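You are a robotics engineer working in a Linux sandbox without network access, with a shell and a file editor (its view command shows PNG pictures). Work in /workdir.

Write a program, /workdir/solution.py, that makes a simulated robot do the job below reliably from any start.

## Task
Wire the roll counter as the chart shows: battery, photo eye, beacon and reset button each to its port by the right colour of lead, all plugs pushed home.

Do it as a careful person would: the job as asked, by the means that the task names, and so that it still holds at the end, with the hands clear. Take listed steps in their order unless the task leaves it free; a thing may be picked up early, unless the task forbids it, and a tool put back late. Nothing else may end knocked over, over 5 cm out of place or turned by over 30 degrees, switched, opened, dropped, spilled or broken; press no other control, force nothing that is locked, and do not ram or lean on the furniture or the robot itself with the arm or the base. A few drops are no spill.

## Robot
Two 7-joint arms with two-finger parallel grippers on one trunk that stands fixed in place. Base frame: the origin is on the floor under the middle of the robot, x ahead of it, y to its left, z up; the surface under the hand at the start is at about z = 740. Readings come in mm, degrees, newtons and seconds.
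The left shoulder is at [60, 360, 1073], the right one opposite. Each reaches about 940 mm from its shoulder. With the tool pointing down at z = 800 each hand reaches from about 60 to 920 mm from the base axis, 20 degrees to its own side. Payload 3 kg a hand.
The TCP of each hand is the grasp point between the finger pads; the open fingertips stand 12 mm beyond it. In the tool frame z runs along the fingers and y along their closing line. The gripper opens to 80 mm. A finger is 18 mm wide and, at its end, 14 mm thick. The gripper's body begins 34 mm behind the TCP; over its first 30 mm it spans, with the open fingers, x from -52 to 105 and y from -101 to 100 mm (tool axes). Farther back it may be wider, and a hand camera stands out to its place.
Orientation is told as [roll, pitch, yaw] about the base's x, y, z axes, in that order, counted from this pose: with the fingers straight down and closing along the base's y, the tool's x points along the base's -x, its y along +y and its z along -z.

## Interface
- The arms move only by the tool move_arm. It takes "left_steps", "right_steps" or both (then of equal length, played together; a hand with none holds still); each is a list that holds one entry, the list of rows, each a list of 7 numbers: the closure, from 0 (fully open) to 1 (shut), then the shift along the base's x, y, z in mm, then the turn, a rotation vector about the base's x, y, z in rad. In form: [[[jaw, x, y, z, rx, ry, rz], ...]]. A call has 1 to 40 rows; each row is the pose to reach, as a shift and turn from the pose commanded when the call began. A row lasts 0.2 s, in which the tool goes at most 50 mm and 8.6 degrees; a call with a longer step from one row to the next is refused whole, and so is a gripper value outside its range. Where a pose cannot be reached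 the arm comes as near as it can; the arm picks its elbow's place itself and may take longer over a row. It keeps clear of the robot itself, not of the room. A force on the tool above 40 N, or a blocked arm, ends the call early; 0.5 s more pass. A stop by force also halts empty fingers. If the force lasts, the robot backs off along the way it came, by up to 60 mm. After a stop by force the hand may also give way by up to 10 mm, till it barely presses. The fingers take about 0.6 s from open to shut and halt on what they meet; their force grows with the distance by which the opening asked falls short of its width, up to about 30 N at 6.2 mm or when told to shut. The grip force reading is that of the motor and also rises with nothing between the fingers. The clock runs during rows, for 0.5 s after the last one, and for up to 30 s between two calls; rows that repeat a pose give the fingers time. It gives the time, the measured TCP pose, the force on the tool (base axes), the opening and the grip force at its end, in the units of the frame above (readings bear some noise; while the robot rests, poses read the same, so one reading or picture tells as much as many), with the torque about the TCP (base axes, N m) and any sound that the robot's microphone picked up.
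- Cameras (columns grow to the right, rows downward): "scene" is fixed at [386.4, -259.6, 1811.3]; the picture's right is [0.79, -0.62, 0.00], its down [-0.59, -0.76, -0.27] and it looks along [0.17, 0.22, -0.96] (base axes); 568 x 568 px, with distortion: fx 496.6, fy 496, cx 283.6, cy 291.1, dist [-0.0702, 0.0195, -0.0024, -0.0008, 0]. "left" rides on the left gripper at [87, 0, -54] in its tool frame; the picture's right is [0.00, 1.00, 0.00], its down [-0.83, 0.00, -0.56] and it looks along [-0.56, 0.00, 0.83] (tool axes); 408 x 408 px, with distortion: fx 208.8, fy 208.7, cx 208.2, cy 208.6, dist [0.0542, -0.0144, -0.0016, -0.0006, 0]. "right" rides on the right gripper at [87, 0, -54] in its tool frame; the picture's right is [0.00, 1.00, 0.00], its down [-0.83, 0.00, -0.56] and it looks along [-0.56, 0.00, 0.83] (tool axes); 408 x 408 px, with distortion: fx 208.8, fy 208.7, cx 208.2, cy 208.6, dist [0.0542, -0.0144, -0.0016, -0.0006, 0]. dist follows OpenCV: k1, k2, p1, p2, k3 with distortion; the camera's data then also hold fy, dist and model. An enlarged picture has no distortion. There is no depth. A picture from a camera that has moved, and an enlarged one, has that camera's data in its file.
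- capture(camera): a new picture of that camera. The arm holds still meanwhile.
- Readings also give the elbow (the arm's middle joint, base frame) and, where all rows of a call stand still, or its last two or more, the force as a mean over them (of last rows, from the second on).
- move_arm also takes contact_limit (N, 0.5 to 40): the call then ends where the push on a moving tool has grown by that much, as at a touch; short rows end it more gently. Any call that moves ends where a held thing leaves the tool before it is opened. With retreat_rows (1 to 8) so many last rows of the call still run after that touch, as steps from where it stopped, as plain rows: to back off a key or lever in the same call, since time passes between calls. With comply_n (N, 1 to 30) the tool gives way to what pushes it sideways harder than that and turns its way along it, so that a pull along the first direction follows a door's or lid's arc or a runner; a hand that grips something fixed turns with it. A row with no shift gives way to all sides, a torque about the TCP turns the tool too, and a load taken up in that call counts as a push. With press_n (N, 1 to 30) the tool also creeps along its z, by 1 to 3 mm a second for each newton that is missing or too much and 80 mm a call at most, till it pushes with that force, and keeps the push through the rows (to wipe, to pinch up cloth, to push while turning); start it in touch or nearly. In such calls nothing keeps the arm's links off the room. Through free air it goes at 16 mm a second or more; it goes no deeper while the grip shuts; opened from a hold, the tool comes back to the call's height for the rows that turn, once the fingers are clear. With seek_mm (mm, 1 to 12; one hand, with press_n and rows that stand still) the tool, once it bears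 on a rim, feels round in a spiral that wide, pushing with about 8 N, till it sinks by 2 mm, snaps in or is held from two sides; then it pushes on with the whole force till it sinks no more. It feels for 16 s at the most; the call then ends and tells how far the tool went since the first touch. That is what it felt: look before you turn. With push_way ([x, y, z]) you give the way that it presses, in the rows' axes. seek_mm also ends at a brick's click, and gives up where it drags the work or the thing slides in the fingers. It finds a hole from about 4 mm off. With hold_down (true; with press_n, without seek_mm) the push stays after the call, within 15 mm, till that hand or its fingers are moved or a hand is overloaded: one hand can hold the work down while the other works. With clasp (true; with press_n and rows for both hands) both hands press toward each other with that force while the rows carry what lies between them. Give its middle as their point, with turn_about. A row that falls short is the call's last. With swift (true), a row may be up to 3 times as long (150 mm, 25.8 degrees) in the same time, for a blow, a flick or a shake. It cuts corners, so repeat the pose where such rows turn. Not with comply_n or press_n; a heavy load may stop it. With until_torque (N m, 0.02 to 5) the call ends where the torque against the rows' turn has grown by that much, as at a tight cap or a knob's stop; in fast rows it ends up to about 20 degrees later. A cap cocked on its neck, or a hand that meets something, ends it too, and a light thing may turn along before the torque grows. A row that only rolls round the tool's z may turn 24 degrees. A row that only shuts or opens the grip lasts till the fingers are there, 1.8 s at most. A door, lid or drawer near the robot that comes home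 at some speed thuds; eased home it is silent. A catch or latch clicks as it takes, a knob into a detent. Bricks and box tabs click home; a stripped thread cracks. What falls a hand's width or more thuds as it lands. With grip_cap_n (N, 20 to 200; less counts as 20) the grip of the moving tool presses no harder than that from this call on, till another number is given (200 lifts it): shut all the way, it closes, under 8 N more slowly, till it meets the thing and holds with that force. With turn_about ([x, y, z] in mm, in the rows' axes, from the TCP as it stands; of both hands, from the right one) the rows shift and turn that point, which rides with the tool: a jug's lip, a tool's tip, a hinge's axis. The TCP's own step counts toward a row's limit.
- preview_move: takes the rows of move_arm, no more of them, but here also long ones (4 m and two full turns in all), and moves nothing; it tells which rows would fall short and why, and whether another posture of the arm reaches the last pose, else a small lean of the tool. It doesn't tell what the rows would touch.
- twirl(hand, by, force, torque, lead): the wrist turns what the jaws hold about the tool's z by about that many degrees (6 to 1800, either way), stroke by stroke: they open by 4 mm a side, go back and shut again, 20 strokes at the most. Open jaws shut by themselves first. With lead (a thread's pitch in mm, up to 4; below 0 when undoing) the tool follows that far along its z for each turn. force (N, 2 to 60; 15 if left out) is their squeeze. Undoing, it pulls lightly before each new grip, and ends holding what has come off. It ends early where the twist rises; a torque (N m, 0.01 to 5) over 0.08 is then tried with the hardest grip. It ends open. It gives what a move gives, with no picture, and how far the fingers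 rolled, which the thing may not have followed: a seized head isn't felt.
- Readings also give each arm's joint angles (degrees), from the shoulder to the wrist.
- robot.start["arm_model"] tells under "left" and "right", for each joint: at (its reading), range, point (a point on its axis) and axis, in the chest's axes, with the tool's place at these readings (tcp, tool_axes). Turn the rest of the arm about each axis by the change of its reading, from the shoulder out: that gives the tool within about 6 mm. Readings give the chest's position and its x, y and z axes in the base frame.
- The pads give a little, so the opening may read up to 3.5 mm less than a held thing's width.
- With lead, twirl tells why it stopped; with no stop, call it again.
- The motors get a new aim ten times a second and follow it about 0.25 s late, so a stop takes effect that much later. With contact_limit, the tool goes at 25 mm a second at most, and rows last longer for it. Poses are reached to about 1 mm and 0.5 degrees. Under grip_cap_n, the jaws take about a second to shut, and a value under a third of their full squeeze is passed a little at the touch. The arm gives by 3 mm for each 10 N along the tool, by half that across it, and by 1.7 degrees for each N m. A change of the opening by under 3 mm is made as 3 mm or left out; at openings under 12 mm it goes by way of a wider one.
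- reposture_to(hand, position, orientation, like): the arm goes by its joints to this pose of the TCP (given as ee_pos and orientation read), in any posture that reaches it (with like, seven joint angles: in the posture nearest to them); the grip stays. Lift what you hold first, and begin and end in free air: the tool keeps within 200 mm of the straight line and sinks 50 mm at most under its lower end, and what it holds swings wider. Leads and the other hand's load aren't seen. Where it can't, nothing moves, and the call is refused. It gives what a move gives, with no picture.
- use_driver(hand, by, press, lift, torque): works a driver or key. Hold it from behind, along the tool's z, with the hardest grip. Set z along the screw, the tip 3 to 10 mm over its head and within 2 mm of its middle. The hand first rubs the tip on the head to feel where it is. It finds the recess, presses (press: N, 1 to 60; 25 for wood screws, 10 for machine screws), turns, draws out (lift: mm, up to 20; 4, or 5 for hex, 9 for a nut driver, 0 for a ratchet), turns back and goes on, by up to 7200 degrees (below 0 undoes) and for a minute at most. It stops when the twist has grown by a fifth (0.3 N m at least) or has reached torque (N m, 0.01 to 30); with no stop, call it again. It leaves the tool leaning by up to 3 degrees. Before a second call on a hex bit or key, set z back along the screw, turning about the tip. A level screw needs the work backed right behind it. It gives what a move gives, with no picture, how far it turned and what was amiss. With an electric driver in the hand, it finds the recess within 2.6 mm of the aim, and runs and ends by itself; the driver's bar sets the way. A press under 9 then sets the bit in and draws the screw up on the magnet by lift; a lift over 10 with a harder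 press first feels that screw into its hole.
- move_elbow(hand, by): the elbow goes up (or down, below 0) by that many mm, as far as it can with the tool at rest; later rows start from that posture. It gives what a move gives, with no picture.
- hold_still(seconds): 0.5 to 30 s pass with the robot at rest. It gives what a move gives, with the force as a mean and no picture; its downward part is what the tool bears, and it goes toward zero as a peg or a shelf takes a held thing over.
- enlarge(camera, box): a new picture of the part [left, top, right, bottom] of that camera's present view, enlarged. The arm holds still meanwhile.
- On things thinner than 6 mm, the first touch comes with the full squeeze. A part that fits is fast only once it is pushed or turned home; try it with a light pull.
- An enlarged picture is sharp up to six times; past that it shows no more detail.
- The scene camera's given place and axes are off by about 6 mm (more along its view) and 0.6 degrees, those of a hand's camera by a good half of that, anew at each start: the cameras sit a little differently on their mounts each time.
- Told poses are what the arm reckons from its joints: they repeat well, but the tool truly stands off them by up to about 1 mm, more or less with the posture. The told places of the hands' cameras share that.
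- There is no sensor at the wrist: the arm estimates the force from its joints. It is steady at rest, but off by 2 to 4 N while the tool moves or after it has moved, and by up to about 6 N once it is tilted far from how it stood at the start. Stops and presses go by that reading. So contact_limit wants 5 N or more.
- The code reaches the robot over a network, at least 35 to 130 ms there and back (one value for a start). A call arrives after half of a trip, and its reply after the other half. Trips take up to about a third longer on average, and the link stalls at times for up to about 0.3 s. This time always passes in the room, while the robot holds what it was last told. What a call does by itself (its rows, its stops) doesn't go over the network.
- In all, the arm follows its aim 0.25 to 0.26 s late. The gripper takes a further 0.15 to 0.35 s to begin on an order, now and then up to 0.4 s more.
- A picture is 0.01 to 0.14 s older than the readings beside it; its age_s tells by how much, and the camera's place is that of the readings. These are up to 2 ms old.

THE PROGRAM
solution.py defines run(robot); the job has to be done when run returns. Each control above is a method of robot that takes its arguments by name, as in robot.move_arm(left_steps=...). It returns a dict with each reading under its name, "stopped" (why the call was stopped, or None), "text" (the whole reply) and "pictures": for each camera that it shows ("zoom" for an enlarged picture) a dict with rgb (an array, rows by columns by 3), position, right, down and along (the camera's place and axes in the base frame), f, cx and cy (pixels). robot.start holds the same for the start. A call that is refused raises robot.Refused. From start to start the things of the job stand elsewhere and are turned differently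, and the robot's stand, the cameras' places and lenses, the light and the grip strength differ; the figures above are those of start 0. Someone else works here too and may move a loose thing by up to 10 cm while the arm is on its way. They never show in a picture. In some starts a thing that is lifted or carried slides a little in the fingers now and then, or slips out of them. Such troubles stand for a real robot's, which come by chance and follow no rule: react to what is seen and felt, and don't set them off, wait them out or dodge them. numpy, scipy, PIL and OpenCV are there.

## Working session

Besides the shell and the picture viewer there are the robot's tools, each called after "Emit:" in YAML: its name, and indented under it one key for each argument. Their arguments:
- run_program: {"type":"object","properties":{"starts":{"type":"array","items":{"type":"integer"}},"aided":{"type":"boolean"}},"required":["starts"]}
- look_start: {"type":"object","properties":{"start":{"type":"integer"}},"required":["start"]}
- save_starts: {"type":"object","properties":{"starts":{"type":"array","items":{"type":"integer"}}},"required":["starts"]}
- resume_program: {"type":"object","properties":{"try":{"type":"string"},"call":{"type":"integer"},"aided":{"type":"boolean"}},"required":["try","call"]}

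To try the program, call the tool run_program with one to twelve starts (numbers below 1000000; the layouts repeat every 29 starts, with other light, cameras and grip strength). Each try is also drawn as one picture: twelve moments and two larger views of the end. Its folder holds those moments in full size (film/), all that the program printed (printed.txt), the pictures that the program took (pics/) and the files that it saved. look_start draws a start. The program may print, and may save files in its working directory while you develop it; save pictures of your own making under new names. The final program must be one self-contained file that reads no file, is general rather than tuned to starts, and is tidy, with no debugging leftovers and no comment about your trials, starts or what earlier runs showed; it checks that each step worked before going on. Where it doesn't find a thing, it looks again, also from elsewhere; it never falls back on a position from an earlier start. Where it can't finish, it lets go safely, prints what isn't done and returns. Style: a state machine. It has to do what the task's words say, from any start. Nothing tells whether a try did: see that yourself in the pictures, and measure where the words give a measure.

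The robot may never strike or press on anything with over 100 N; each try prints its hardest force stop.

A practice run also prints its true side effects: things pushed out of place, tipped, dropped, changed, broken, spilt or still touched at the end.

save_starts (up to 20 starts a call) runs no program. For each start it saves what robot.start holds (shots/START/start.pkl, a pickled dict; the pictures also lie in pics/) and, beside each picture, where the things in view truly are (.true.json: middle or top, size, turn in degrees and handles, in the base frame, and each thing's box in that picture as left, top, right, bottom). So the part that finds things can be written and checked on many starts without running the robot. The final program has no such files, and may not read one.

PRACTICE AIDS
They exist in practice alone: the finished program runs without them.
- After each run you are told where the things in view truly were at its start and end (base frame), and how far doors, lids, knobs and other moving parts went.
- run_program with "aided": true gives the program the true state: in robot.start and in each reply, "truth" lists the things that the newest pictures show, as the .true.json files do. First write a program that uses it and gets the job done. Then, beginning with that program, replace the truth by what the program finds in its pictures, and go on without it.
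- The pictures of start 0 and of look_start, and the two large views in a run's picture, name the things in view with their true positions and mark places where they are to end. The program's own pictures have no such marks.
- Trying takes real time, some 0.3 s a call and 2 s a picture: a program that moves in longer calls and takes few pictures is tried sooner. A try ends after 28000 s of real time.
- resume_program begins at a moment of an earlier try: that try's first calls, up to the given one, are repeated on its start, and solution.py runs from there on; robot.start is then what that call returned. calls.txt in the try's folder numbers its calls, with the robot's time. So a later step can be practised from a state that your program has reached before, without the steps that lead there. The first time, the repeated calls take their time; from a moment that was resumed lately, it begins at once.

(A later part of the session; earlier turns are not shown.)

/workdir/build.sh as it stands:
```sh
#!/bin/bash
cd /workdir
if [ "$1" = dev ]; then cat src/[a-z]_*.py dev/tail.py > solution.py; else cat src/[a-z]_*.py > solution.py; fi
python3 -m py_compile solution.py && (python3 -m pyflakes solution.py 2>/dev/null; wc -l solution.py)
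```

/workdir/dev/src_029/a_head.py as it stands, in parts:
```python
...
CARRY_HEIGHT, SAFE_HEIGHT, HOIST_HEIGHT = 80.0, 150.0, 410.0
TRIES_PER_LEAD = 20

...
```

Emit:
run_program:
  starts: [671372,30509,364401,434054,726958,367458,628844,732130,122240,633995]

```text
start 671372: the program ran to its end; ended at 361 s after 268 calls; force stops 0; side effects: none; picture: runs/035_start671372/film.png
truly, at the start (base frame, mm): blue lead middle [534.0, -443.0, 742.0]; blue plug middle [650.0, -421.0, 747.0], turned -90.0 degrees; blue plug middle [650.0, -465.0, 747.0], turned -90.0 degrees; red lead middle [546.0, 300.0, 743.0]; red plug middle [660.0, 281.0, 747.0], turned -110.0 degrees; red plug middle [644.0, 240.0, 747.0], turned -110.0 degrees; green lead middle [773.0, -428.0, 743.0]; green plug middle [856.0, -333.0, 747.0], turned -51.0 degrees; green plug middle [883.0, -368.0, 747.0], turned -51.0 degrees; yellow lead middle [685.0, 323.0, 743.0]; yellow plug middle [803.0, 330.0, 747.0], turned -97.0 degrees; yellow plug middle [798.0, 287.0, 747.0], turned -97.0 degrees
truly, at the end (base frame, mm): blue lead middle [612.0, -37.0, 768.0]; blue plug middle [697.0, -143.0, 780.0], turned -90.0 degrees; blue plug middle [697.0, 68.0, 780.0], turned -90.0 degrees; red lead middle [614.0, 123.0, 760.0]; red plug middle [695.0, 23.0, 780.0], turned -90.0 degrees; red plug middle [695.0, 225.0, 780.0], turned -89.0 degrees; green lead middle [613.0, -122.0, 765.0]; green plug middle [705.0, -225.0, 780.0], turned -90.0 degrees; green plug middle [705.0, -22.0, 780.0], turned -90.0 degrees; yellow lead middle [610.0, 41.0, 767.0]; yellow plug middle [697.0, -67.0, 780.0], turned -91.0 degrees; yellow plug middle [697.0, 143.0, 780.0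], turned -89.0 degrees

start 30509: the program ran to its end; ended at 434 s after 323 calls; force stops 0; side effects: none; picture: runs/035_start30509/film.png
truly, at the start (base frame, mm): blue lead middle [712.0, -456.0, 743.0]; blue plug middle [821.0, -500.0, 747.0], turned -122.0 degrees; blue plug middle [798.0, -537.0, 747.0], turned -122.0 degrees; red lead middle [740.0, 186.0, 743.0]; red plug middle [845.0, 192.0, 747.0], turned -80.0 degrees; red plug middle [853.0, 148.0, 747.0], turned -80.0 degrees; green lead middle [820.0, -449.0, 747.0]; green plug middle [916.0, -375.0, 747.0], turned -53.0 degrees; green plug middle [942.0, -410.0, 747.0], turned -53.0 degrees; yellow lead middle [696.0, 355.0, 743.0]; yellow plug middle [814.0, 351.0, 747.0], turned -103.0 degrees; yellow plug middle [804.0, 308.0, 747.0], turned -103.0 degrees
truly, at the end (base frame, mm): blue lead middle [607.0, -138.0, 770.0]; blue plug middle [697.0, -243.0, 780.0], turned -90.0 degrees; blue plug middle [697.0, -32.0, 780.0], turned -90.0 degrees; red lead middle [615.0, 25.0, 761.0]; red plug middle [695.0, -77.0, 780.0], turned -90.0 degrees; red plug middle [695.0, 125.0, 780.0], turned -90.0 degrees; green lead middle [607.0, -226.0, 771.0]; green plug middle [705.0, -325.0, 780.0], turned -90.0 degrees; green plug middle [705.0, -122.0, 780.0], turned -90.0 degrees; yellow lead middle [611.0, -61.0, 767.0]; yellow plug middle [697.0, -167.0, 780.0], turned -90.0 degrees; yellow plug middle [697.0, 43.0, 780.0], turned -90.0 degrees

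start 364401: the program ran to its end; ended at 853 s after 518 calls; force stops 0; side effects: none; picture: runs/035_start364401/film.png
truly, at the start (base frame, mm): blue lead middle [591.0, -362.0, 743.0]; blue plug middle [703.0, -325.0, 747.0], turned -83.0 degrees; blue plug middle [709.0, -369.0, 747.0], turned -83.0 degrees; red lead middle [720.0, 389.0, 743.0]; red plug middle [834.0, 410.0, 747.0], turned -89.0 degrees; red plug middle [833.0, 366.0, 747.0], turned -90.0 degrees; green lead middle [697.0, -287.0, 743.0]; green plug middle [805.0, -229.0, 747.0], turned -65.0 degrees; green plug middle [824.0, -269.0, 747.0], turned -65.0 degrees; yellow lead middle [680.0, 408.0, 745.0]; yellow plug middle [759.0, 499.0, 747.0], turned -51.0 degrees; yellow plug middle [785.0, 458.0, 747.0], turned -52.0 degrees
truly, at the end (base frame, mm): blue lead middle [612.0, 14.0, 769.0]; blue plug middle [697.0, -93.0, 780.0], turned -90.0 degrees; blue plug middle [697.0, 118.0, 780.0], turned -90.0 degrees; red lead middle [593.0, 171.0, 764.0]; red plug middle [695.0, 73.0, 780.0], turned 90.0 degrees; red plug middle [695.0, 275.0, 780.0], turned 90.0 degrees; green lead middle [608.0, -74.0, 771.0]; green plug middle [705.0, -175.0, 780.0], turned -90.0 degrees; green plug middle [705.0, 28.0, 780.0], turned -90.0 degrees; yellow lead middle [612.0, 90.0, 772.0]; yellow plug middle [697.0, -17.0, 780.0], turned -91.0 degrees; yellow plug middle [697.0, 193.0, 780.0], turned -90.0 degrees

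start 434054: the program ran to its end; ended at 460 s after 332 calls; force stops 1, the hardest at 40 N; side effects: none; picture: runs/035_start434054/film.png
truly, at the start (base frame, mm): blue lead middle [818.0, -389.0, 743.0]; blue plug middle [927.0, -343.0, 747.0], turned -78.0 degrees; blue plug middle [936.0, -386.0, 747.0], turned -78.0 degrees; red lead middle [666.0, 376.0, 743.0]; red plug middle [779.0, 399.0, 747.0], turned -89.0 degrees; red plug middle [780.0, 355.0, 747.0], turned -89.0 degrees; green lead middle [756.0, -309.0, 743.0]; green plug middle [864.0, -243.0, 747.0], turned -69.0 degrees; green plug middle [879.0, -284.0, 747.0], turned -69.0 degrees; yellow lead middle [731.0, 533.0, 743.0]; yellow plug middle [839.0, 486.0, 747.0], turned -124.0 degrees; yellow plug middle [815.0, 449.0, 747.0], turned -124.0 degrees
truly, at the end (base frame, mm): blue lead middle [658.0, 12.0, 770.0]; blue plug middle [747.0, -93.0, 780.0], turned -90.0 degrees; blue plug middle [747.0, 118.0, 780.0], turned -90.0 degrees; red lead middle [664.0, 173.0, 761.0]; red plug middle [745.0, 73.0, 780.0], turned -90.0 degrees; red plug middle [745.0, 275.0, 780.0], turned -90.0 degrees; green lead middle [655.0, -75.0, 770.0]; green plug middle [755.0, -175.0, 780.0], turned -90.0 degrees; green plug middle [754.0, 28.0, 780.0], turned -90.0 degrees; yellow lead middle [662.0, 89.0, 766.0]; yellow plug middle [747.0, -17.0, 780.0], turned -90.0 degrees; yellow plug middle [747.0, 193.0, 780.0], turned -89.0 degrees

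start 726958: the program ran to its end; ended at 395 s after 303 calls; force stops 0; side effects: none; picture: runs/035_start726958/film.png
truly, at the start (base frame, mm): blue lead middle [770.0, -465.0, 744.0]; blue plug middle [889.0, -449.0, 747.0], turned -93.0 degrees; blue plug middle [882.0, -491.0, 747.0], turned -91.0 degrees; red lead middle [593.0, 277.0, 743.0]; red plug middle [703.0, 242.0, 747.0], turned -119.0 degrees; red plug middle [682.0, 203.0, 747.0], turned -119.0 degrees; green lead middle [749.0, -427.0, 744.0]; green plug middle [860.0, -365.0, 747.0], turned -70.0 degrees; green plug middle [873.0, -407.0, 747.0], turned -71.0 degrees; yellow lead middle [802.0, 222.0, 743.0]; yellow plug middle [884.0, 305.0, 747.0], turned -54.0 degrees; yellow plug middle [910.0, 270.0, 747.0], turned -54.0 degrees
truly, at the end (base frame, mm): blue lead middle [612.0, -137.0, 768.0]; blue plug middle [697.0, -243.0, 780.0], turned -91.0 degrees; blue plug middle [697.0, -32.0, 780.0], turned -90.0 degrees; red lead middle [614.0, 20.0, 763.0]; red plug middle [695.0, -77.0, 780.0], turned -90.0 degrees; red plug middle [695.0, 125.0, 779.0], turned -89.0 degrees; green lead middle [613.0, -225.0, 768.0]; green plug middle [705.0, -122.0, 780.0], turned 90.0 degrees; green plug middle [705.0, -325.0, 780.0], turned 90.0 degrees; yellow lead middle [600.0, -51.0, 768.0]; yellow plug middle [697.0, -167.0, 780.0], turned -90.0 degrees; yellow plug middle [697.0, 43.0, 780.0], turned -90.0 degrees

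start 367458: the program ran to its end; ended at 410 s after 304 calls; force stops 0; side effects: none; picture: runs/035_start367458/film.png
truly, at the start (base frame, mm): blue lead middle [622.0, -495.0, 743.0]; blue plug middle [739.0, -476.0, 747.0], turned -92.0 degrees; blue plug middle [737.0, -520.0, 747.0], turned -92.0 degrees; red lead middle [573.0, 238.0, 743.0]; red plug middle [673.0, 295.0, 747.0], turned -71.0 degrees; red plug middle [687.0, 253.0, 747.0], turned -71.0 degrees; green lead middle [806.0, -314.0, 743.0]; green plug middle [924.0, -284.0, 747.0], turned -116.0 degrees; green plug middle [905.0, -324.0, 747.0], turned -116.0 degrees; yellow lead middle [623.0, 452.0, 743.0]; yellow plug middle [733.0, 410.0, 747.0], turned -121.0 degrees; yellow plug middle [711.0, 372.0, 747.0], turned -121.0 degrees
truly, at the end (base frame, mm): blue lead middle [609.0, -88.0, 769.0]; blue plug middle [697.0, -193.0, 780.0], turned -90.0 degrees; blue plug middle [697.0, 17.0, 780.0], turned -90.0 degrees; red lead middle [614.0, 72.0, 761.0]; red plug middle [695.0, -27.0, 780.0], turned -91.0 degrees; red plug middle [695.0, 175.0, 780.0], turned -90.0 degrees; green lead middle [615.0, -167.0, 765.0]; green plug middle [705.0, -275.0, 780.0], turned -90.0 degrees; green plug middle [705.0, -72.0, 780.0], turned -90.0 degrees; yellow lead middle [613.0, -11.0, 765.0]; yellow plug middle [697.0, -117.0, 780.0], turned -91.0 degrees; yellow plug middle [697.0, 93.0, 780.0], turned -89.0 degrees

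start 628844: the program ran to its end; ended at 418 s after 303 calls; force stops 0; side effects: none; picture: runs/035_start628844/film.png
truly, at the start (base frame, mm): blue lead middle [703.0, -533.0, 743.0]; blue plug middle [821.0, -525.0, 747.0], turned -98.0 degrees; blue plug middle [815.0, -568.0, 747.0], turned -98.0 degrees; red lead middle [566.0, 297.0, 743.0]; red plug middle [675.0, 258.0, 747.0], turned -121.0 degrees; red plug middle [653.0, 220.0, 747.0], turned -121.0 degrees; green lead middle [691.0, -444.0, 743.0]; green plug middle [806.0, -395.0, 747.0], turned -76.0 degrees; green plug middle [817.0, -438.0, 747.0], turned -77.0 degrees; yellow lead middle [685.0, 380.0, 743.0]; yellow plug middle [803.0, 376.0, 747.0], turned -102.0 degrees; yellow plug middle [793.0, 333.0, 747.0], turned -102.0 degrees
truly, at the end (base frame, mm): blue lead middle [610.0, -137.0, 769.0]; blue plug middle [697.0, -243.0, 780.0], turned -91.0 degrees; blue plug middle [697.0, -32.0, 780.0], turned -90.0 degrees; red lead middle [614.0, 23.0, 760.0]; red plug middle [695.0, -77.0, 779.0], turned -90.0 degrees; red plug middle [695.0, 125.0, 780.0], turned -90.0 degrees; green lead middle [607.0, -225.0, 770.0]; green plug middle [705.0, -325.0, 780.0], turned -90.0 degrees; green plug middle [705.0, -122.0, 780.0], turned -90.0 degrees; yellow lead middle [610.0, -61.0, 767.0]; yellow plug middle [697.0, -167.0, 780.0], turned -91.0 degrees; yellow plug middle [697.0, 43.0, 780.0], turned -89.0 degrees

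start 732130: the program ran to its end; ended at 396 s after 294 calls; force stops 0; side effects: none; picture: runs/035_start732130/film.png
truly, at the start (base frame, mm): blue lead middle [637.0, -393.0, 743.0]; blue plug middle [747.0, -351.0, 747.0], turned -79.0 degrees; blue plug middle [755.0, -394.0, 747.0], turned -79.0 degrees; red lead middle [744.0, 395.0, 743.0]; red plug middle [859.0, 377.0, 747.0], turned -110.0 degrees; red plug middle [844.0, 336.0, 747.0], turned -110.0 degrees; green lead middle [698.0, -341.0, 744.0]; green plug middle [781.0, -249.0, 747.0], turned -53.0 degrees; green plug middle [812.0, -283.0, 747.0], turned -54.0 degrees; yellow lead middle [678.0, 515.0, 743.0]; yellow plug middle [795.0, 498.0, 747.0], turned -109.0 degrees; yellow plug middle [780.0, 456.0, 747.0], turned -109.0 degrees
truly, at the end (base frame, mm): blue lead middle [611.0, 13.0, 768.0]; blue plug middle [697.0, -93.0, 780.0], turned -91.0 degrees; blue plug middle [697.0, 118.0, 780.0], turned -90.0 degrees; red lead middle [615.0, 171.0, 765.0]; red plug middle [695.0, 73.0, 780.0], turned -90.0 degrees; red plug middle [695.0, 275.0, 780.0], turned -90.0 degrees; green lead middle [613.0, -71.0, 764.0]; green plug middle [705.0, -175.0, 780.0], turned -90.0 degrees; green plug middle [705.0, 28.0, 780.0], turned -90.0 degrees; yellow lead middle [601.0, 98.0, 767.0]; yellow plug middle [697.0, -17.0, 780.0], turned -90.0 degrees; yellow plug middle [697.0, 193.0, 780.0], turned -90.0 degrees

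start 122240: the program ran to its end; ended at 367 s after 281 calls; force stops 0; side effects: none; picture: runs/035_start122240/film.png
truly, at the start (base frame, mm): blue lead middle [768.0, -453.0, 743.0]; blue plug middle [879.0, -415.0, 747.0], turned -82.0 degrees; blue plug middle [886.0, -458.0, 747.0], turned -82.0 degrees; red lead middle [605.0, 277.0, 743.0]; red plug middle [699.0, 344.0, 747.0], turned -65.0 degrees; red plug middle [717.0, 304.0, 747.0], turned -65.0 degrees; green lead middle [668.0, -299.0, 743.0]; green plug middle [793.0, -286.0, 747.0], turned -94.0 degrees; green plug middle [789.0, -330.0, 747.0], turned -94.0 degrees; yellow lead middle [715.0, 429.0, 743.0]; yellow plug middle [828.0, 396.0, 747.0], turned -117.0 degrees; yellow plug middle [809.0, 357.0, 747.0], turned -117.0 degrees
truly, at the end (base frame, mm): blue lead middle [608.0, -38.0, 770.0]; blue plug middle [697.0, -143.0, 780.0], turned -90.0 degrees; blue plug middle [697.0, 68.0, 780.0], turned -90.0 degrees; red lead middle [614.0, 123.0, 761.0]; red plug middle [695.0, 23.0, 780.0], turned -90.0 degrees; red plug middle [695.0, 225.0, 780.0], turned -90.0 degrees; green lead middle [612.0, -122.0, 766.0]; green plug middle [705.0, -225.0, 780.0], turned -90.0 degrees; green plug middle [705.0, -22.0, 780.0], turned -90.0 degrees; yellow lead middle [613.0, 39.0, 765.0]; yellow plug middle [697.0, -67.0, 780.0], turned -90.0 degrees; yellow plug middle [697.0, 143.0, 780.0], turned -90.0 degrees

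start 633995: the program ran to its end; ended at 521 s after 375 calls; force stops 0; side effects: none; picture: runs/035_start633995/film.png
truly, at the start (base frame, mm): blue lead middle [603.0, -496.0, 743.0]; blue plug middle [715.0, -459.0, 747.0], turned -83.0 degrees; blue plug middle [721.0, -503.0, 747.0], turned -83.0 degrees; red lead middle [768.0, 200.0, 792.0]; red plug middle [829.0, 266.0, 747.0], turned -57.0 degrees; red plug middle [853.0, 229.0, 747.0], turned -57.0 degrees; green lead middle [559.0, -307.0, 743.0]; green plug middle [678.0, -347.0, 747.0], turned -119.0 degrees; green plug middle [657.0, -386.0, 747.0], turned -119.0 degrees; yellow lead middle [658.0, 299.0, 743.0]; yellow plug middle [748.0, 375.0, 747.0], turned -60.0 degrees; yellow plug middle [770.0, 337.0, 747.0], turned -60.0 degrees
truly, at the end (base frame, mm): blue lead middle [611.0, -86.0, 768.0]; blue plug middle [697.0, -193.0, 780.0], turned -90.0 degrees; blue plug middle [697.0, 18.0, 780.0], turned -90.0 degrees; red lead middle [626.0, 71.0, 771.0]; red plug middle [695.0, 175.0, 780.0], turned -89.0 degrees; red plug middle [695.0, -27.0, 780.0], turned 91.0 degrees; green lead middle [610.0, -172.0, 768.0]; green plug middle [705.0, -275.0, 780.0], turned -90.0 degrees; green plug middle [705.0, -72.0, 780.0], turned -90.0 degrees; yellow lead middle [613.0, -11.0, 771.0]; yellow plug middle [697.0, -117.0, 780.0], turned -90.0 degrees; yellow plug middle [697.0, 93.0, 780.0], turned -90.0 degrees
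```

```bash
cd /workdir; cat dev/ends.py; cat dev/tail.py | head -70; cat runs/035_*/printed.txt | head; ls runs/035_start434054/film runs/035_start434054/pics | head -40
```

```text
import glob,os,cv2,sys,numpy as np
rows=[]
for r in sys.argv[2:]:
    F=sorted(glob.glob(f'/workdir/runs/{r}/pics/*zoom*.png'),key=lambda f:int(os.path.basename(f).split('_')[0]))[-8:]
    s=int(sys.argv[1]); ims=[cv2.resize(cv2.imread(f)[::-1,::-1],(s,s),interpolation=cv2.INTER_AREA) for f in F]
    rows+=[np.hstack(ims[:4]),np.hstack(ims[4:])] if s>200 else [np.hstack(ims)]
cv2.imwrite('/workdir/view/a.png',np.vstack(rows))


# ---- dev tail (logging only)
import pickle, time
np.set_printoptions(precision=1, suppress=True, linewidth=200)
_LOG = []
_F = open("log.txt", "w")
def _log(*a):
    print(*a, file=_F, flush=True)
class _Spy:
    def __init__(s, robot):
        s._r = robot; s.start = robot.start; s.Refused = robot.Refused; s.n = 0; s.truth = robot.start.get("truth"); s.t = 0; s.job = None; s.state = ""
    def __getattr__(s, name):
        f = getattr(s._r, name)
        def call(**kw):
            r = f(**kw); s.n += 1; s.truth = r.get("truth", s.truth); s.t = r.get("time", s.t)
            if name == "reposture_to":
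                _log(f"   {s.n} t{s.t} REPOSTURE", kw, r[kw["hand"] + "_joint angles"], r["stopped"])
            elif name == "move_arm":
                h = "left" if "left_steps" in kw else "right"
                a = s.job.arms[h]; keep = list(a.sounds); a.read(r); a.sounds = keep
                ex = [l for l in r["text"].split("\n") if "heard" in l or "went" in l or "short" in l]
                _log(f"   {s.n} t{s.t} {h[0]} {len(kw[h+'_steps'][0])}r", a.stance, "F", r[h + "_contact_force"], "w", r[h + "_width"], "g", r[h + "_grip_force"], "J", np.round(r[h + "_joint angles"]).astype(int), {k: v for k, v in kw.items() if "steps" not in k and k != "push_way"} or "", r["stopped"] or "", *ex)
            elif name == "preview_move":
                if "short" in r["text"]: _log(f"   {s.n} preview", r["text"][:200])
            else: _log(f"   {s.n} {name}", kw.get("camera"))
            j = s.job
            _LOG.append(dict(n=s.n, call=name, state=s.state, truth=s.truth, lead=j.lead and j.lead.colour, socket=j.socket, plugged=set(j.plugged),
                             hand=j.arm and j.arm.name, arms={h: (a.frame.p, a.frame.R, a.mount.p, a.mount.R, a.tool.p, a.tool.R) for h, a in j.arms.items()}))
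            return r
        return call
def _true_plugs(spy, job):
    out = []
    for t in spy.truth or []:
        if job.lead and t["name"] == job.lead.colour + " plug":
            c = job.arm.frame.inverse().apply(np.array(t["centre"]) + heading(t["yaw"] + 90) * (5 - job.lead.pin / 2))
            out.append(f"({c[0]:.0f} {c[1]:.0f} {c[2]:.0f} y{wrap(t['yaw']+90):.0f} t{t['tilt']})")
    return " ".join(out)
def run(robot):
    spy = _Spy(robot); job = spy.job = Job(spy); state = job.locate_row; seq = []
    try:
        while state:
            spy.state = state.__name__
            _log(f"{spy.state} {job.lead and job.lead.colour} {job.socket} t{spy.t} truth {_true_plugs(spy, job)}")
            if spy.state in ("pick", "shift_lead", "lay_out_afresh"): _log("   seen", *[f"{p.centre[:2]} y{p.yaw:.0f}" for p in job.lay.plugs], len(job.lay.cord))
            n = len(job.plugged)
            seq.append(dict(survey="s", shift_lead="D", pick="p", carry="c", insert="i", put_down="B", unplug="U", lay_out_afresh="H", check_plug="v", press_again="P", feel_for_plug="F", look_again="L").get(spy.state, ""))
            state = state()
            if len(job.plugged) > n: seq.append(" ")
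            if spy.t > DEV_LIMIT: _log("limit"); break
    finally:
        pickle.dump(_LOG, open("log.pkl", "wb"))
        print("".join(seq), len(job.checked), "t", spy.t)
_gap = Job.seated_gap
def _seated(self):
    g = _gap(self); _log("   gap", self.lead.colour, self.socket, g); return g
Job.seated_gap = _seated
_take = Job.take
def _took(self, grasp):
    _log("   take", grasp.stance, f"open {grasp.opening:.0f} thick {grasp.thickness}"); return _take(self, grasp)
Job.take = _took
_held = held_plug
def held_plug(view, tcp, lead):
    p = _held(view, tcp, lead); _log(f"   held pitch {p.pitch:.1f} centre", p.centre - tcp); return p
_screened = screened
def screened(view, tcp, lead):
    r = _screened(view, tcp, lead)
    if r: _log("   SCREENED")
    return r
DEV_LIMIT = 1500
runs/035_start434054/film:
00_0s.png
01_24s.png
02_48s.png
03_70s.png
04_92s.png
05_118s.png
06_159s.png
07_199s.png
08_249s.png
09_310s.png
10_386s.png
11_460s.png

runs/035_start434054/pics:
000_left.json
000_left.png
000_right.json
000_right.png
000_scene.json
000_scene.png
011_left.json
011_left.png
016_left.json
016_left.png
020_left.json
020_left.png
028_right.json
028_right.png
033_right.json
033_right.png
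037_right.json
037_right.png
045_left.json
045_left.png
046_zoom.json
046_zoom.png
063_left.json
063_left.png
064_zoom.json
```

```bash
cd /workdir; python3 dev/ends.py 160 $(cd runs; ls -d 035_*); awk '{t=$2; printf "%s:%s(%.1f) ", $1, substr($4,1,4), t-p; p=t} END{print ""}' runs/035_start434054/calls.txt | fold -w 220
```

```text
1:prev(0.3) 2:move(1.4) 3:move(0.8) 4:prev(0.2) 5:move(2.1) 6:move(0.9) 7:prev(0.1) 8:move(2.8) 9:move(1.6) 10:capt(0.1) 11:prev(0.1) 12:move(1.7) 13:move(0.8) 14:capt(0.1) 15:prev(0.2) 16:move(1.6) 17:move(0.8) 18:capt(
0.2) 19:prev(0.1) 20:move(2.2) 21:move(0.8) 22:prev(0.3) 23:move(2.0) 24:move(0.9) 25:capt(0.1) 26:prev(0.1) 27:move(1.7) 28:move(0.8) 29:capt(0.1) 30:prev(0.1) 31:move(1.7) 32:move(0.8) 33:capt(0.1) 34:prev(0.1) 35:move
(2.3) 36:move(0.8) 37:prev(0.4) 38:move(1.2) 39:move(0.8) 40:capt(0.1) 41:enla(1.1) 42:prev(2.4) 43:move(2.0) 44:move(1.3) 45:move(2.2) 46:move(1.4) 47:move(4.0) 48:move(1.2) 49:move(1.2) 50:move(1.4) 51:prev(0.1) 52:mov
e(1.5) 53:move(0.8) 54:capt(0.2) 55:enla(0.8) 56:prev(0.9) 57:move(1.6) 58:enla(0.1) 59:prev(0.9) 60:move(1.7) 61:move(1.3) 62:move(2.6) 63:move(1.4) 64:move(4.7) 65:move(5.1) 66:move(1.0) 67:enla(0.1) 68:move(1.2) 69:mo
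ve(3.1) 70:move(2.2) 71:move(1.0) 72:move(1.2) 73:prev(0.1) 74:move(1.4) 75:move(0.9) 76:capt(0.1) 77:enla(1.0) 78:prev(0.9) 79:move(2.2) 80:enla(0.1) 81:prev(1.1) 82:move(1.6) 83:move(1.3) 84:move(2.4) 85:move(1.4) 86:m
ove(4.8) 87:move(1.1) 88:enla(0.1) 89:move(1.0) 90:enla(0.2) 91:move(1.4) 92:move(3.1) 93:move(2.2) 94:move(0.9) 95:move(1.0) 96:prev(0.1) 97:move(2.4) 98:move(0.9) 99:capt(0.1) 100:enla(1.0) 101:prev(0.9) 102:move(1.9) 
103:enla(0.2) 104:prev(0.8) 105:move(1.8) 106:move(1.3) 107:move(2.4) 108:move(1.4) 109:move(4.1) 110:move(5.0) 111:move(1.0) 112:enla(0.1) 113:move(1.3) 114:move(3.2) 115:move(2.3) 116:move(0.8) 117:move(1.0) 118:prev(0
.1) 119:move(1.9) 120:move(0.8) 121:capt(0.1) 122:enla(0.9) 123:prev(2.9) 124:move(3.4) 125:move(1.3) 126:move(2.2) 127:move(2.0) 128:move(3.5) 129:move(1.2) 130:move(1.6) 131:move(1.2) 132:prev(0.2) 133:move(2.6) 134:mo
ve(0.8) 135:capt(0.2) 136:enla(0.9) 137:prev(0.8) 138:move(2.4) 139:enla(0.2) 140:prev(0.8) 141:move(1.6) 142:move(1.3) 143:move(1.9) 144:move(1.4) 145:move(6.2) 146:move(1.1) 147:enla(0.1) 148:move(1.2) 149:move(3.2) 15
0:move(1.3) 151:move(1.0) 152:enla(0.1) 153:move(1.1) 154:enla(0.1) 155:move(1.4) 156:move(4.7) 157:move(1.2) 158:move(0.8) 159:move(1.0) 160:prev(0.2) 161:move(3.1) 162:move(0.8) 163:prev(0.2) 164:move(1.4) 165:move(0.8
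) 166:capt(0.1) 167:enla(1.3) 168:prev(3.2) 169:move(3.2) 170:move(1.3) 171:move(2.2) 172:move(1.4) 173:move(3.5) 174:move(1.3) 175:move(1.4) 176:move(1.5) 177:prev(0.1) 178:move(1.6) 179:move(0.9) 180:capt(0.1) 181:enla
(1.2) 182:prev(1.1) 183:move(2.0) 184:enla(0.1) 185:prev(1.1) 186:move(1.6) 187:move(1.3) 188:move(2.1) 189:move(1.4) 190:move(4.0) 191:move(5.0) 192:move(1.1) 193:enla(0.1) 194:move(1.4) 195:move(3.3) 196:move(1.8) 197:
move(0.8) 198:move(1.2) 199:prev(0.1) 200:move(2.1) 201:move(0.8) 202:capt(0.1) 203:enla(1.2) 204:prev(3.1) 205:move(2.4) 206:move(1.3) 207:move(2.0) 208:move(1.5) 209:move(6.3) 210:move(1.1) 211:move(1.5) 212:move(1.4) 
213:prev(0.1) 214:move(1.7) 215:move(0.8) 216:capt(0.1) 217:enla(1.2) 218:prev(0.9) 219:move(2.4) 220:enla(0.1) 221:prev(1.0) 222:move(1.6) 223:move(1.3) 224:move(2.2) 225:move(1.6) 226:move(4.6) 227:move(1.1) 228:enla(0
.1) 229:move(1.3) 230:move(3.2) 231:move(2.2) 232:move(1.0) 233:move(1.0) 234:prev(0.2) 235:move(2.8) 236:move(0.8) 237:capt(0.1) 238:enla(1.1) 239:prev(2.8) 240:move(2.4) 241:move(1.2) 242:move(2.4) 243:move(1.5) 244:mo
ve(5.5) 245:move(1.2) 246:move(1.5) 247:move(1.4) 248:prev(0.1) 249:move(1.8) 250:move(0.8) 251:capt(0.1) 252:enla(1.1) 253:prev(1.0) 254:move(1.7) 255:enla(0.2) 256:prev(0.9) 257:move(1.8) 258:move(1.2) 259:move(2.7) 26
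0:move(1.4) 261:move(4.4) 262:move(5.0) 263:move(1.1) 264:enla(0.1) 265:move(1.3) 266:move(4.4) 267:move(2.2) 268:move(0.8) 269:move(1.2) 270:prev(0.1) 271:move(1.5) 272:move(0.8) 273:capt(0.1) 274:enla(1.1) 275:prev(1.0
) 276:move(1.9) 277:enla(0.1) 278:prev(1.1) 279:move(1.8) 280:move(1.2) 281:move(2.3) 282:move(1.4) 283:move(4.4) 284:move(1.0) 285:enla(0.2) 286:move(1.2) 287:move(4.4) 288:move(2.0) 289:move(1.4) 290:move(0.8) 291:move
(1.0) 292:prev(0.2) 293:move(2.6) 294:move(0.8) 295:prev(0.1) 296:move(3.2) 297:move(0.8) 298:enla(0.1) 299:prev(0.6) 300:move(2.3) 301:move(1.6) 302:enla(0.1) 303:prev(0.5) 304:move(1.2) 305:move(0.9) 306:enla(0.1) 307:
prev(0.5) 308:move(1.6) 309:move(0.8) 310:enla(0.2) 311:prev(0.5) 312:move(3.3) 313:move(0.8) 314:prev(0.1) 315:move(3.4) 316:move(0.9) 317:enla(0.1) 318:prev(0.5) 319:move(1.8) 320:move(0.9) 321:enla(0.1) 322:prev(0.5) 
323:move(1.8) 324:move(0.8) 325:enla(0.2) 326:prev(0.6) 327:move(1.8) 328:move(0.9) 329:enla(0.1) 330:prev(0.5) 331:move(3.3) 332:move(0.8) 
```

View /workdir/view/a.png

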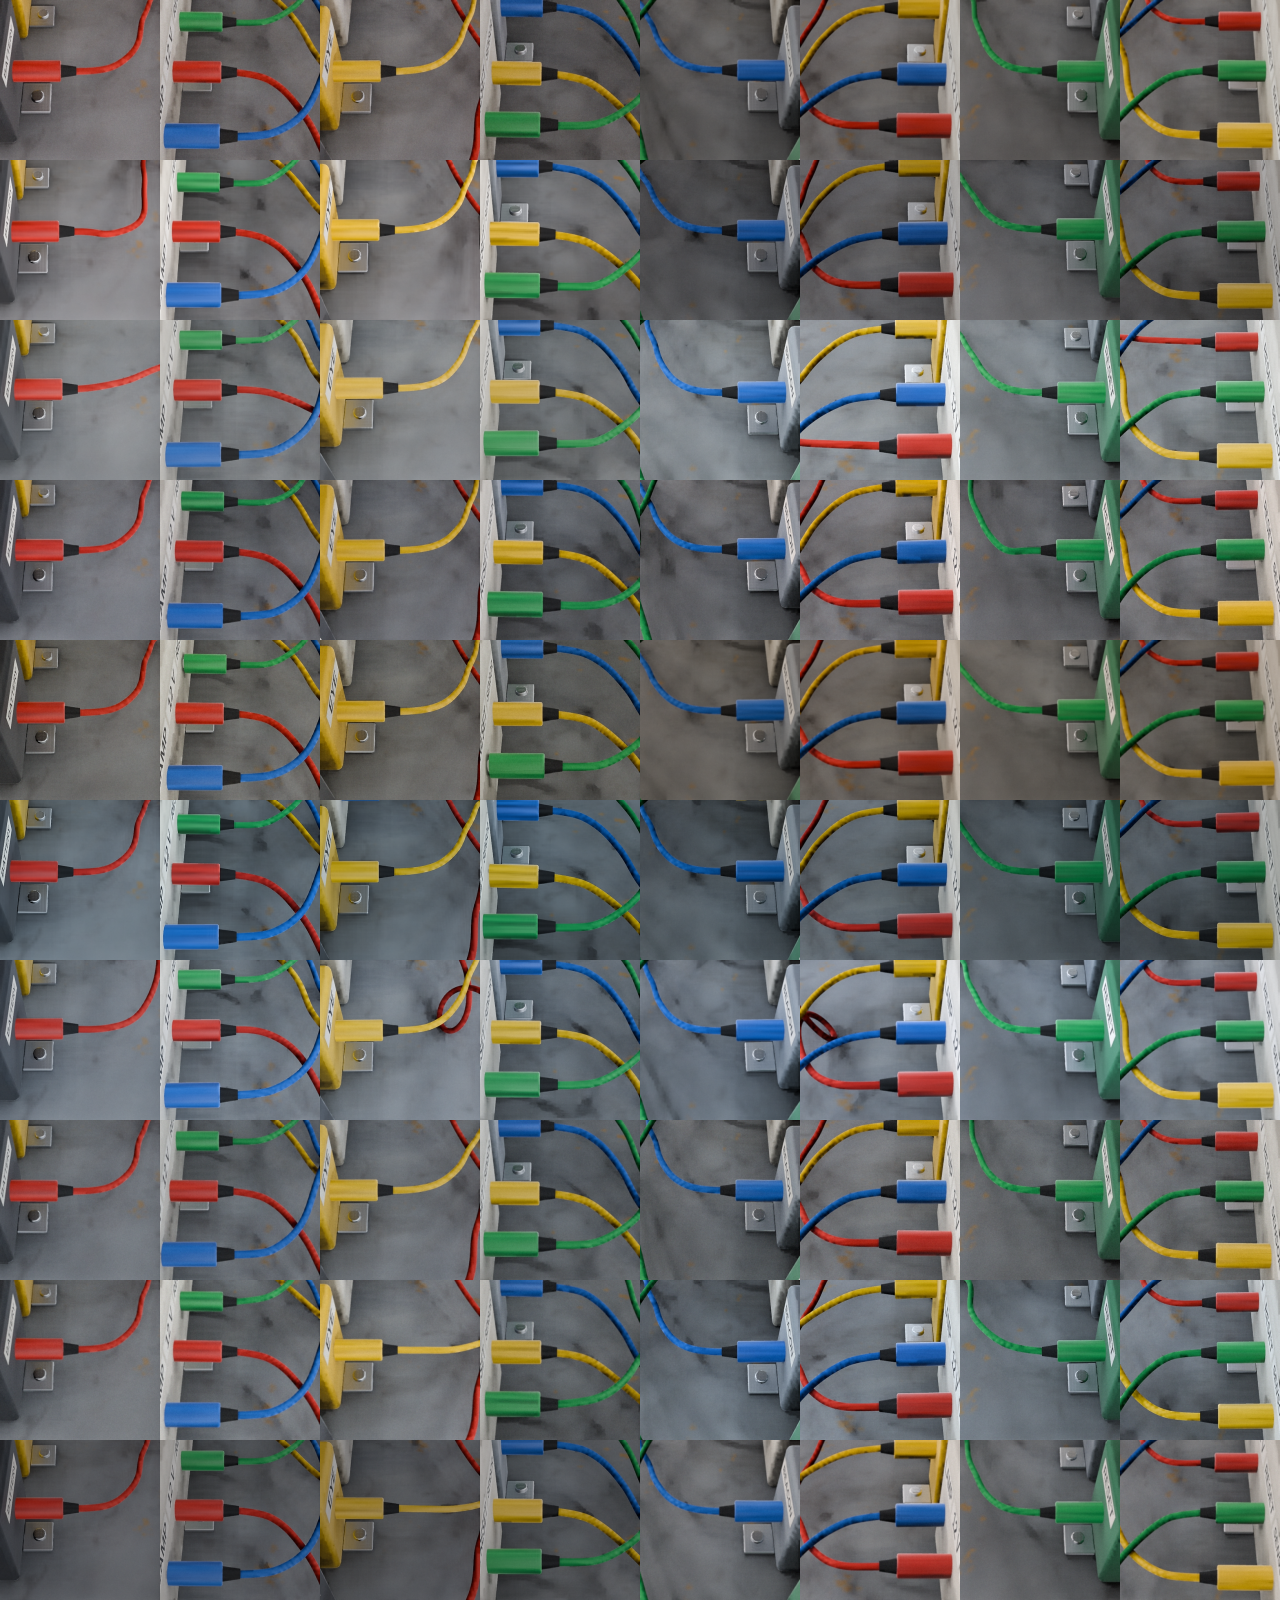

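View /workdir/runs/035_start434054/film.png

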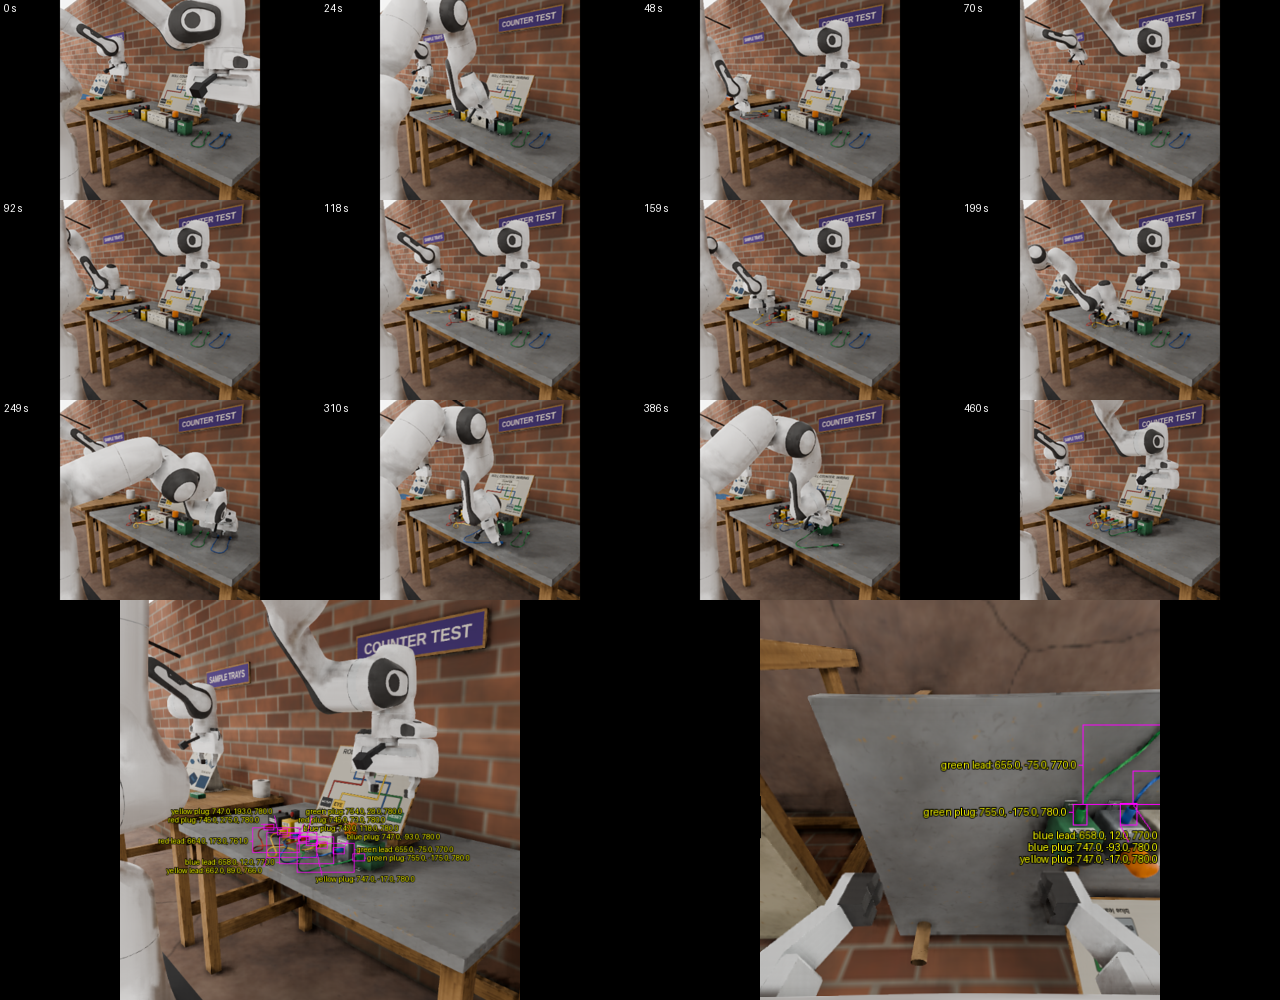

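```bash
cd /workdir
cat > solution.py <<'EOF'
def run(robot):
    s = robot.start
    print(s["stopped"])
    for h in ("left", "right"):
        print(h, s[h + "_ee_pos"], s[h + "_orientation"], s[h + "_contact_force"], s[h + "_width"])
    print([l for l in s["text"].splitlines() if "heard" in l or "went" in l])
EOF
```

```text
(no output)
```

Emit:
resume_program:
  try: "035_start434054"
  call: 149

```text
start 434054: the program ran to its end; ended at 199 s after 0 calls; force stops 0; side effects: cnt yellow lead a is still touched; picture: runs/036_start434054/film.png
truly, at the start (base frame, mm): blue lead middle [818.0, -389.0, 743.0]; blue plug middle [927.0, -343.0, 747.0], turned -78.0 degrees; blue plug middle [936.0, -386.0, 747.0], turned -78.0 degrees; red lead middle [666.0, 376.0, 743.0]; red plug middle [779.0, 399.0, 747.0], turned -89.0 degrees; red plug middle [780.0, 355.0, 747.0], turned -89.0 degrees; green lead middle [756.0, -309.0, 743.0]; green plug middle [864.0, -243.0, 747.0], turned -69.0 degrees; green plug middle [879.0, -284.0, 747.0], turned -69.0 degrees; yellow lead middle [731.0, 533.0, 743.0]; yellow plug middle [839.0, 486.0, 747.0], turned -124.0 degrees; yellow plug middle [815.0, 449.0, 747.0], turned -124.0 degrees
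truly, at the end (base frame, mm): blue lead middle [818.0, -389.0, 743.0]; blue plug middle [927.0, -343.0, 747.0], turned -78.0 degrees; blue plug middle [936.0, -386.0, 747.0], turned -78.0 degrees; red lead middle [663.0, 173.0, 761.0]; red plug middle [745.0, 73.0, 780.0], turned -90.0 degrees; red plug middle [745.0, 275.0, 780.0], turned -90.0 degrees; green lead middle [756.0, -309.0, 743.0]; green plug middle [864.0, -243.0, 747.0], turned -69.0 degrees; green plug middle [879.0, -284.0, 747.0], turned -69.0 degrees; yellow lead middle [654.0, 90.0, 767.0]; yellow plug middle [733.0, -19.0, 777.0], turned -90.0 degrees; yellow plug middle [747.0, 193.0, 780.0], turned -90.0 degrees
None
left [725.3, -19.2, 786.3] [0.3, -24.2, -0.2] [-22.9, 4.5, -1.3] 12.9
right [585.5, -399.6, 1020.6] [0.2, -0.1, -2.2] [0.2, -0.9, 1.0] 80.1
[]
```

Emit:
resume_program:
  try: "035_start434054"
  call: 156

```text
start 434054: the program ran to its end; ended at 209 s after 0 calls; force stops 0; side effects: cnt yellow lead a is still touched; picture: runs/037_start434054/film.png
truly, at the start (base frame, mm): blue lead middle [818.0, -389.0, 743.0]; blue plug middle [927.0, -343.0, 747.0], turned -78.0 degrees; blue plug middle [936.0, -386.0, 747.0], turned -78.0 degrees; red lead middle [666.0, 376.0, 743.0]; red plug middle [779.0, 399.0, 747.0], turned -89.0 degrees; red plug middle [780.0, 355.0, 747.0], turned -89.0 degrees; green lead middle [756.0, -309.0, 743.0]; green plug middle [864.0, -243.0, 747.0], turned -69.0 degrees; green plug middle [879.0, -284.0, 747.0], turned -69.0 degrees; yellow lead middle [731.0, 533.0, 743.0]; yellow plug middle [839.0, 486.0, 747.0], turned -124.0 degrees; yellow plug middle [815.0, 449.0, 747.0], turned -124.0 degrees
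truly, at the end (base frame, mm): blue lead middle [818.0, -389.0, 743.0]; blue plug middle [927.0, -343.0, 747.0], turned -78.0 degrees; blue plug middle [936.0, -386.0, 747.0], turned -78.0 degrees; red lead middle [663.0, 173.0, 761.0]; red plug middle [745.0, 73.0, 780.0], turned -90.0 degrees; red plug middle [745.0, 275.0, 780.0], turned -90.0 degrees; green lead middle [756.0, -309.0, 743.0]; green plug middle [864.0, -243.0, 747.0], turned -69.0 degrees; green plug middle [879.0, -284.0, 747.0], turned -69.0 degrees; yellow lead middle [662.0, 88.0, 767.0]; yellow plug middle [747.0, -17.0, 780.0], turned -90.0 degrees; yellow plug middle [747.0, 193.0, 780.0], turned -90.0 degrees
stopped in row 7 (left hand): it sank and bears again, or is held from two sides; the commanded pose is now the measured one
left [740.8, -17.0, 790.2] [1.1, -18.8, 0.0] [1.9, -0.7, -2.6] 12.6
right [586.1, -399.7, 1020.1] [0.2, -0.1, -2.2] [-0.4, -1.0, 2.3] 80.1
['the left tool went since the first touch: [10.2, 0.4, -0.2]', 'heard: snap']
```

Emit:
resume_program:
  try: "035_start434054"
  call: 288

```text
start 434054: the program ran to its end; ended at 414 s after 0 calls; force stops 1, the hardest at 40 N; side effects: cnt green lead b is still touched; picture: runs/038_start434054/film.png
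truly, at the start (base frame, mm): blue lead middle [818.0, -389.0, 743.0]; blue plug middle [927.0, -343.0, 747.0], turned -78.0 degrees; blue plug middle [936.0, -386.0, 747.0], turned -78.0 degrees; red lead middle [666.0, 376.0, 743.0]; red plug middle [779.0, 399.0, 747.0], turned -89.0 degrees; red plug middle [780.0, 355.0, 747.0], turned -89.0 degrees; green lead middle [756.0, -309.0, 743.0]; green plug middle [864.0, -243.0, 747.0], turned -69.0 degrees; green plug middle [879.0, -284.0, 747.0], turned -69.0 degrees; yellow lead middle [731.0, 533.0, 743.0]; yellow plug middle [839.0, 486.0, 747.0], turned -124.0 degrees; yellow plug middle [815.0, 449.0, 747.0], turned -124.0 degrees
truly, at the end (base frame, mm): blue lead middle [658.0, 12.0, 770.0]; blue plug middle [747.0, -93.0, 780.0], turned -90.0 degrees; blue plug middle [747.0, 118.0, 780.0], turned -90.0 degrees; red lead middle [664.0, 173.0, 761.0]; red plug middle [745.0, 73.0, 780.0], turned -90.0 degrees; red plug middle [745.0, 275.0, 780.0], turned -90.0 degrees; green lead middle [655.0, -75.0, 770.0]; green plug middle [755.0, -175.0, 780.0], turned -90.0 degrees; green plug middle [754.0, 28.0, 780.0], turned -90.0 degrees; yellow lead middle [662.0, 89.0, 766.0]; yellow plug middle [747.0, -17.0, 780.0], turned -90.0 degrees; yellow plug middle [747.0, 193.0, 780.0], turned -89.0 degrees
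stopped in row 7 (right hand): the force on the tool passed its limit at 40 N (the readings are from after the stop); the commanded pose is now the measured one
left [609.8, 479.2, 1020.4] [-0.2, 0.1, -0.2] [0.7, -1.9, -0.5] 80.1
right [746.5, 27.6, 789.6] [-0.2, -26.8, 0.1] [-0.6, 1.0, 0.0] 12.9
['heard: snap']
```

```bash
cd /workdir; cp dev/final_035.py solution.py; md5sum solution.py
python3 - <<'EOF'
import glob, os, cv2, numpy as np
F=sorted([f for f in glob.glob('/workdir/runs/035_start364401/pics/*.png') if f.endswith(('left.png','right.png'))], key=lambda f:int(os.path.basename(f).split('_')[0]))[8:]
print(len(F))
ims=[]
for f in F:
    im=cv2.resize(cv2.imread(f)[::-1,::-1],(230,230),interpolation=cv2.INTER_AREA).copy()
    cv2.putText(im,os.path.basename(f)[:-4],(3,14),0,0.5,(255,255,255),1); ims.append(im)
while len(ims)%7: ims.append(ims[0]*0)
cv2.imwrite('/workdir/view/a.png',np.vstack([np.hstack(ims[i:i+7]) for i in range(0,len(ims),7)]))
EOF
```

```text
a4203bb20e0f6186c73653c894683f93  solution.py
27
```

View /workdir/view/a.png

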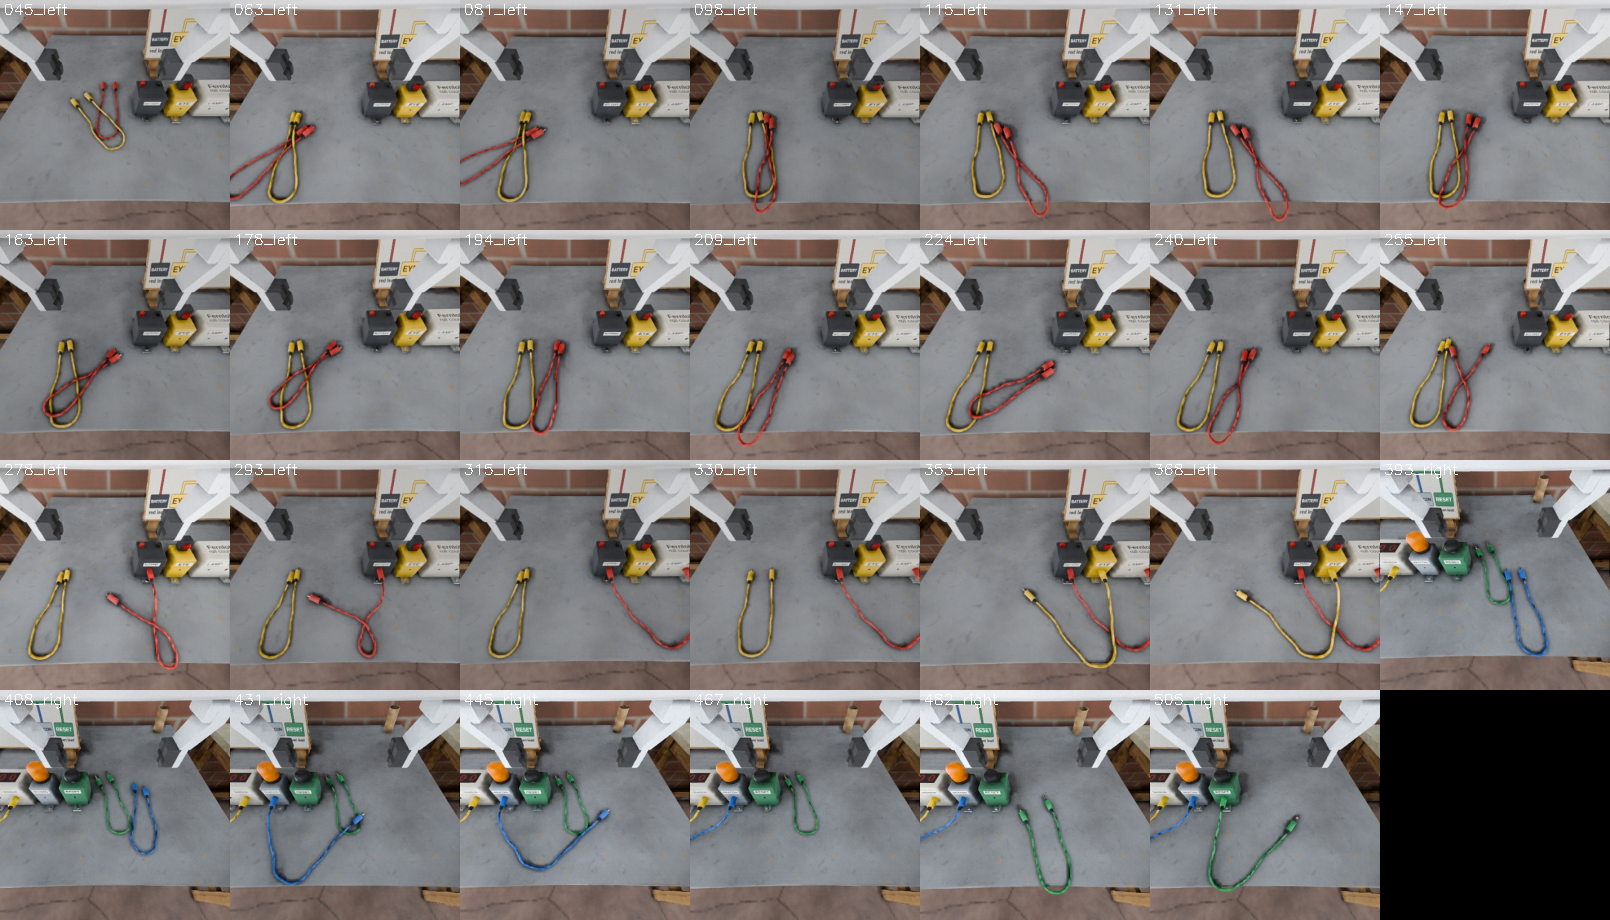

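```bash
cd /workdir; sed -i 's/^TRIES_PER_LEAD = 20/TRIES_PER_LEAD = 40/' src/a_head.py; ./build.sh; diff solution.py dev/final_035.py; cp solution.py dev/final_039.py; md5sum solution.py
python3 -c "
L=[113228, 433935, 240445, 894934, 153572, 466869, 827214, 607106, 584809, 85885, 242711, 199549, 764258, 167923, 714501, 390826, 318220, 41485, 359068, 846785, 98923, 846488, 99276, 424585, 535632, 388083, 182034, 846086, 662995]
import os
used={int(d.split('start')[1]) for d in os.listdir('runs') if 'start' in d}
print(len({x%29 for x in L}), used&set(L))"; df -h /workdir | tail -1
```

```text
1358 solution.py
59c59
< TRIES_PER_LEAD = 40
---
> TRIES_PER_LEAD = 20
03bdaae1f5f0d752561faf8dac2f8f5c  solution.py
29 set()
/dev/vda        252G  5.1G   77G   7% /
```

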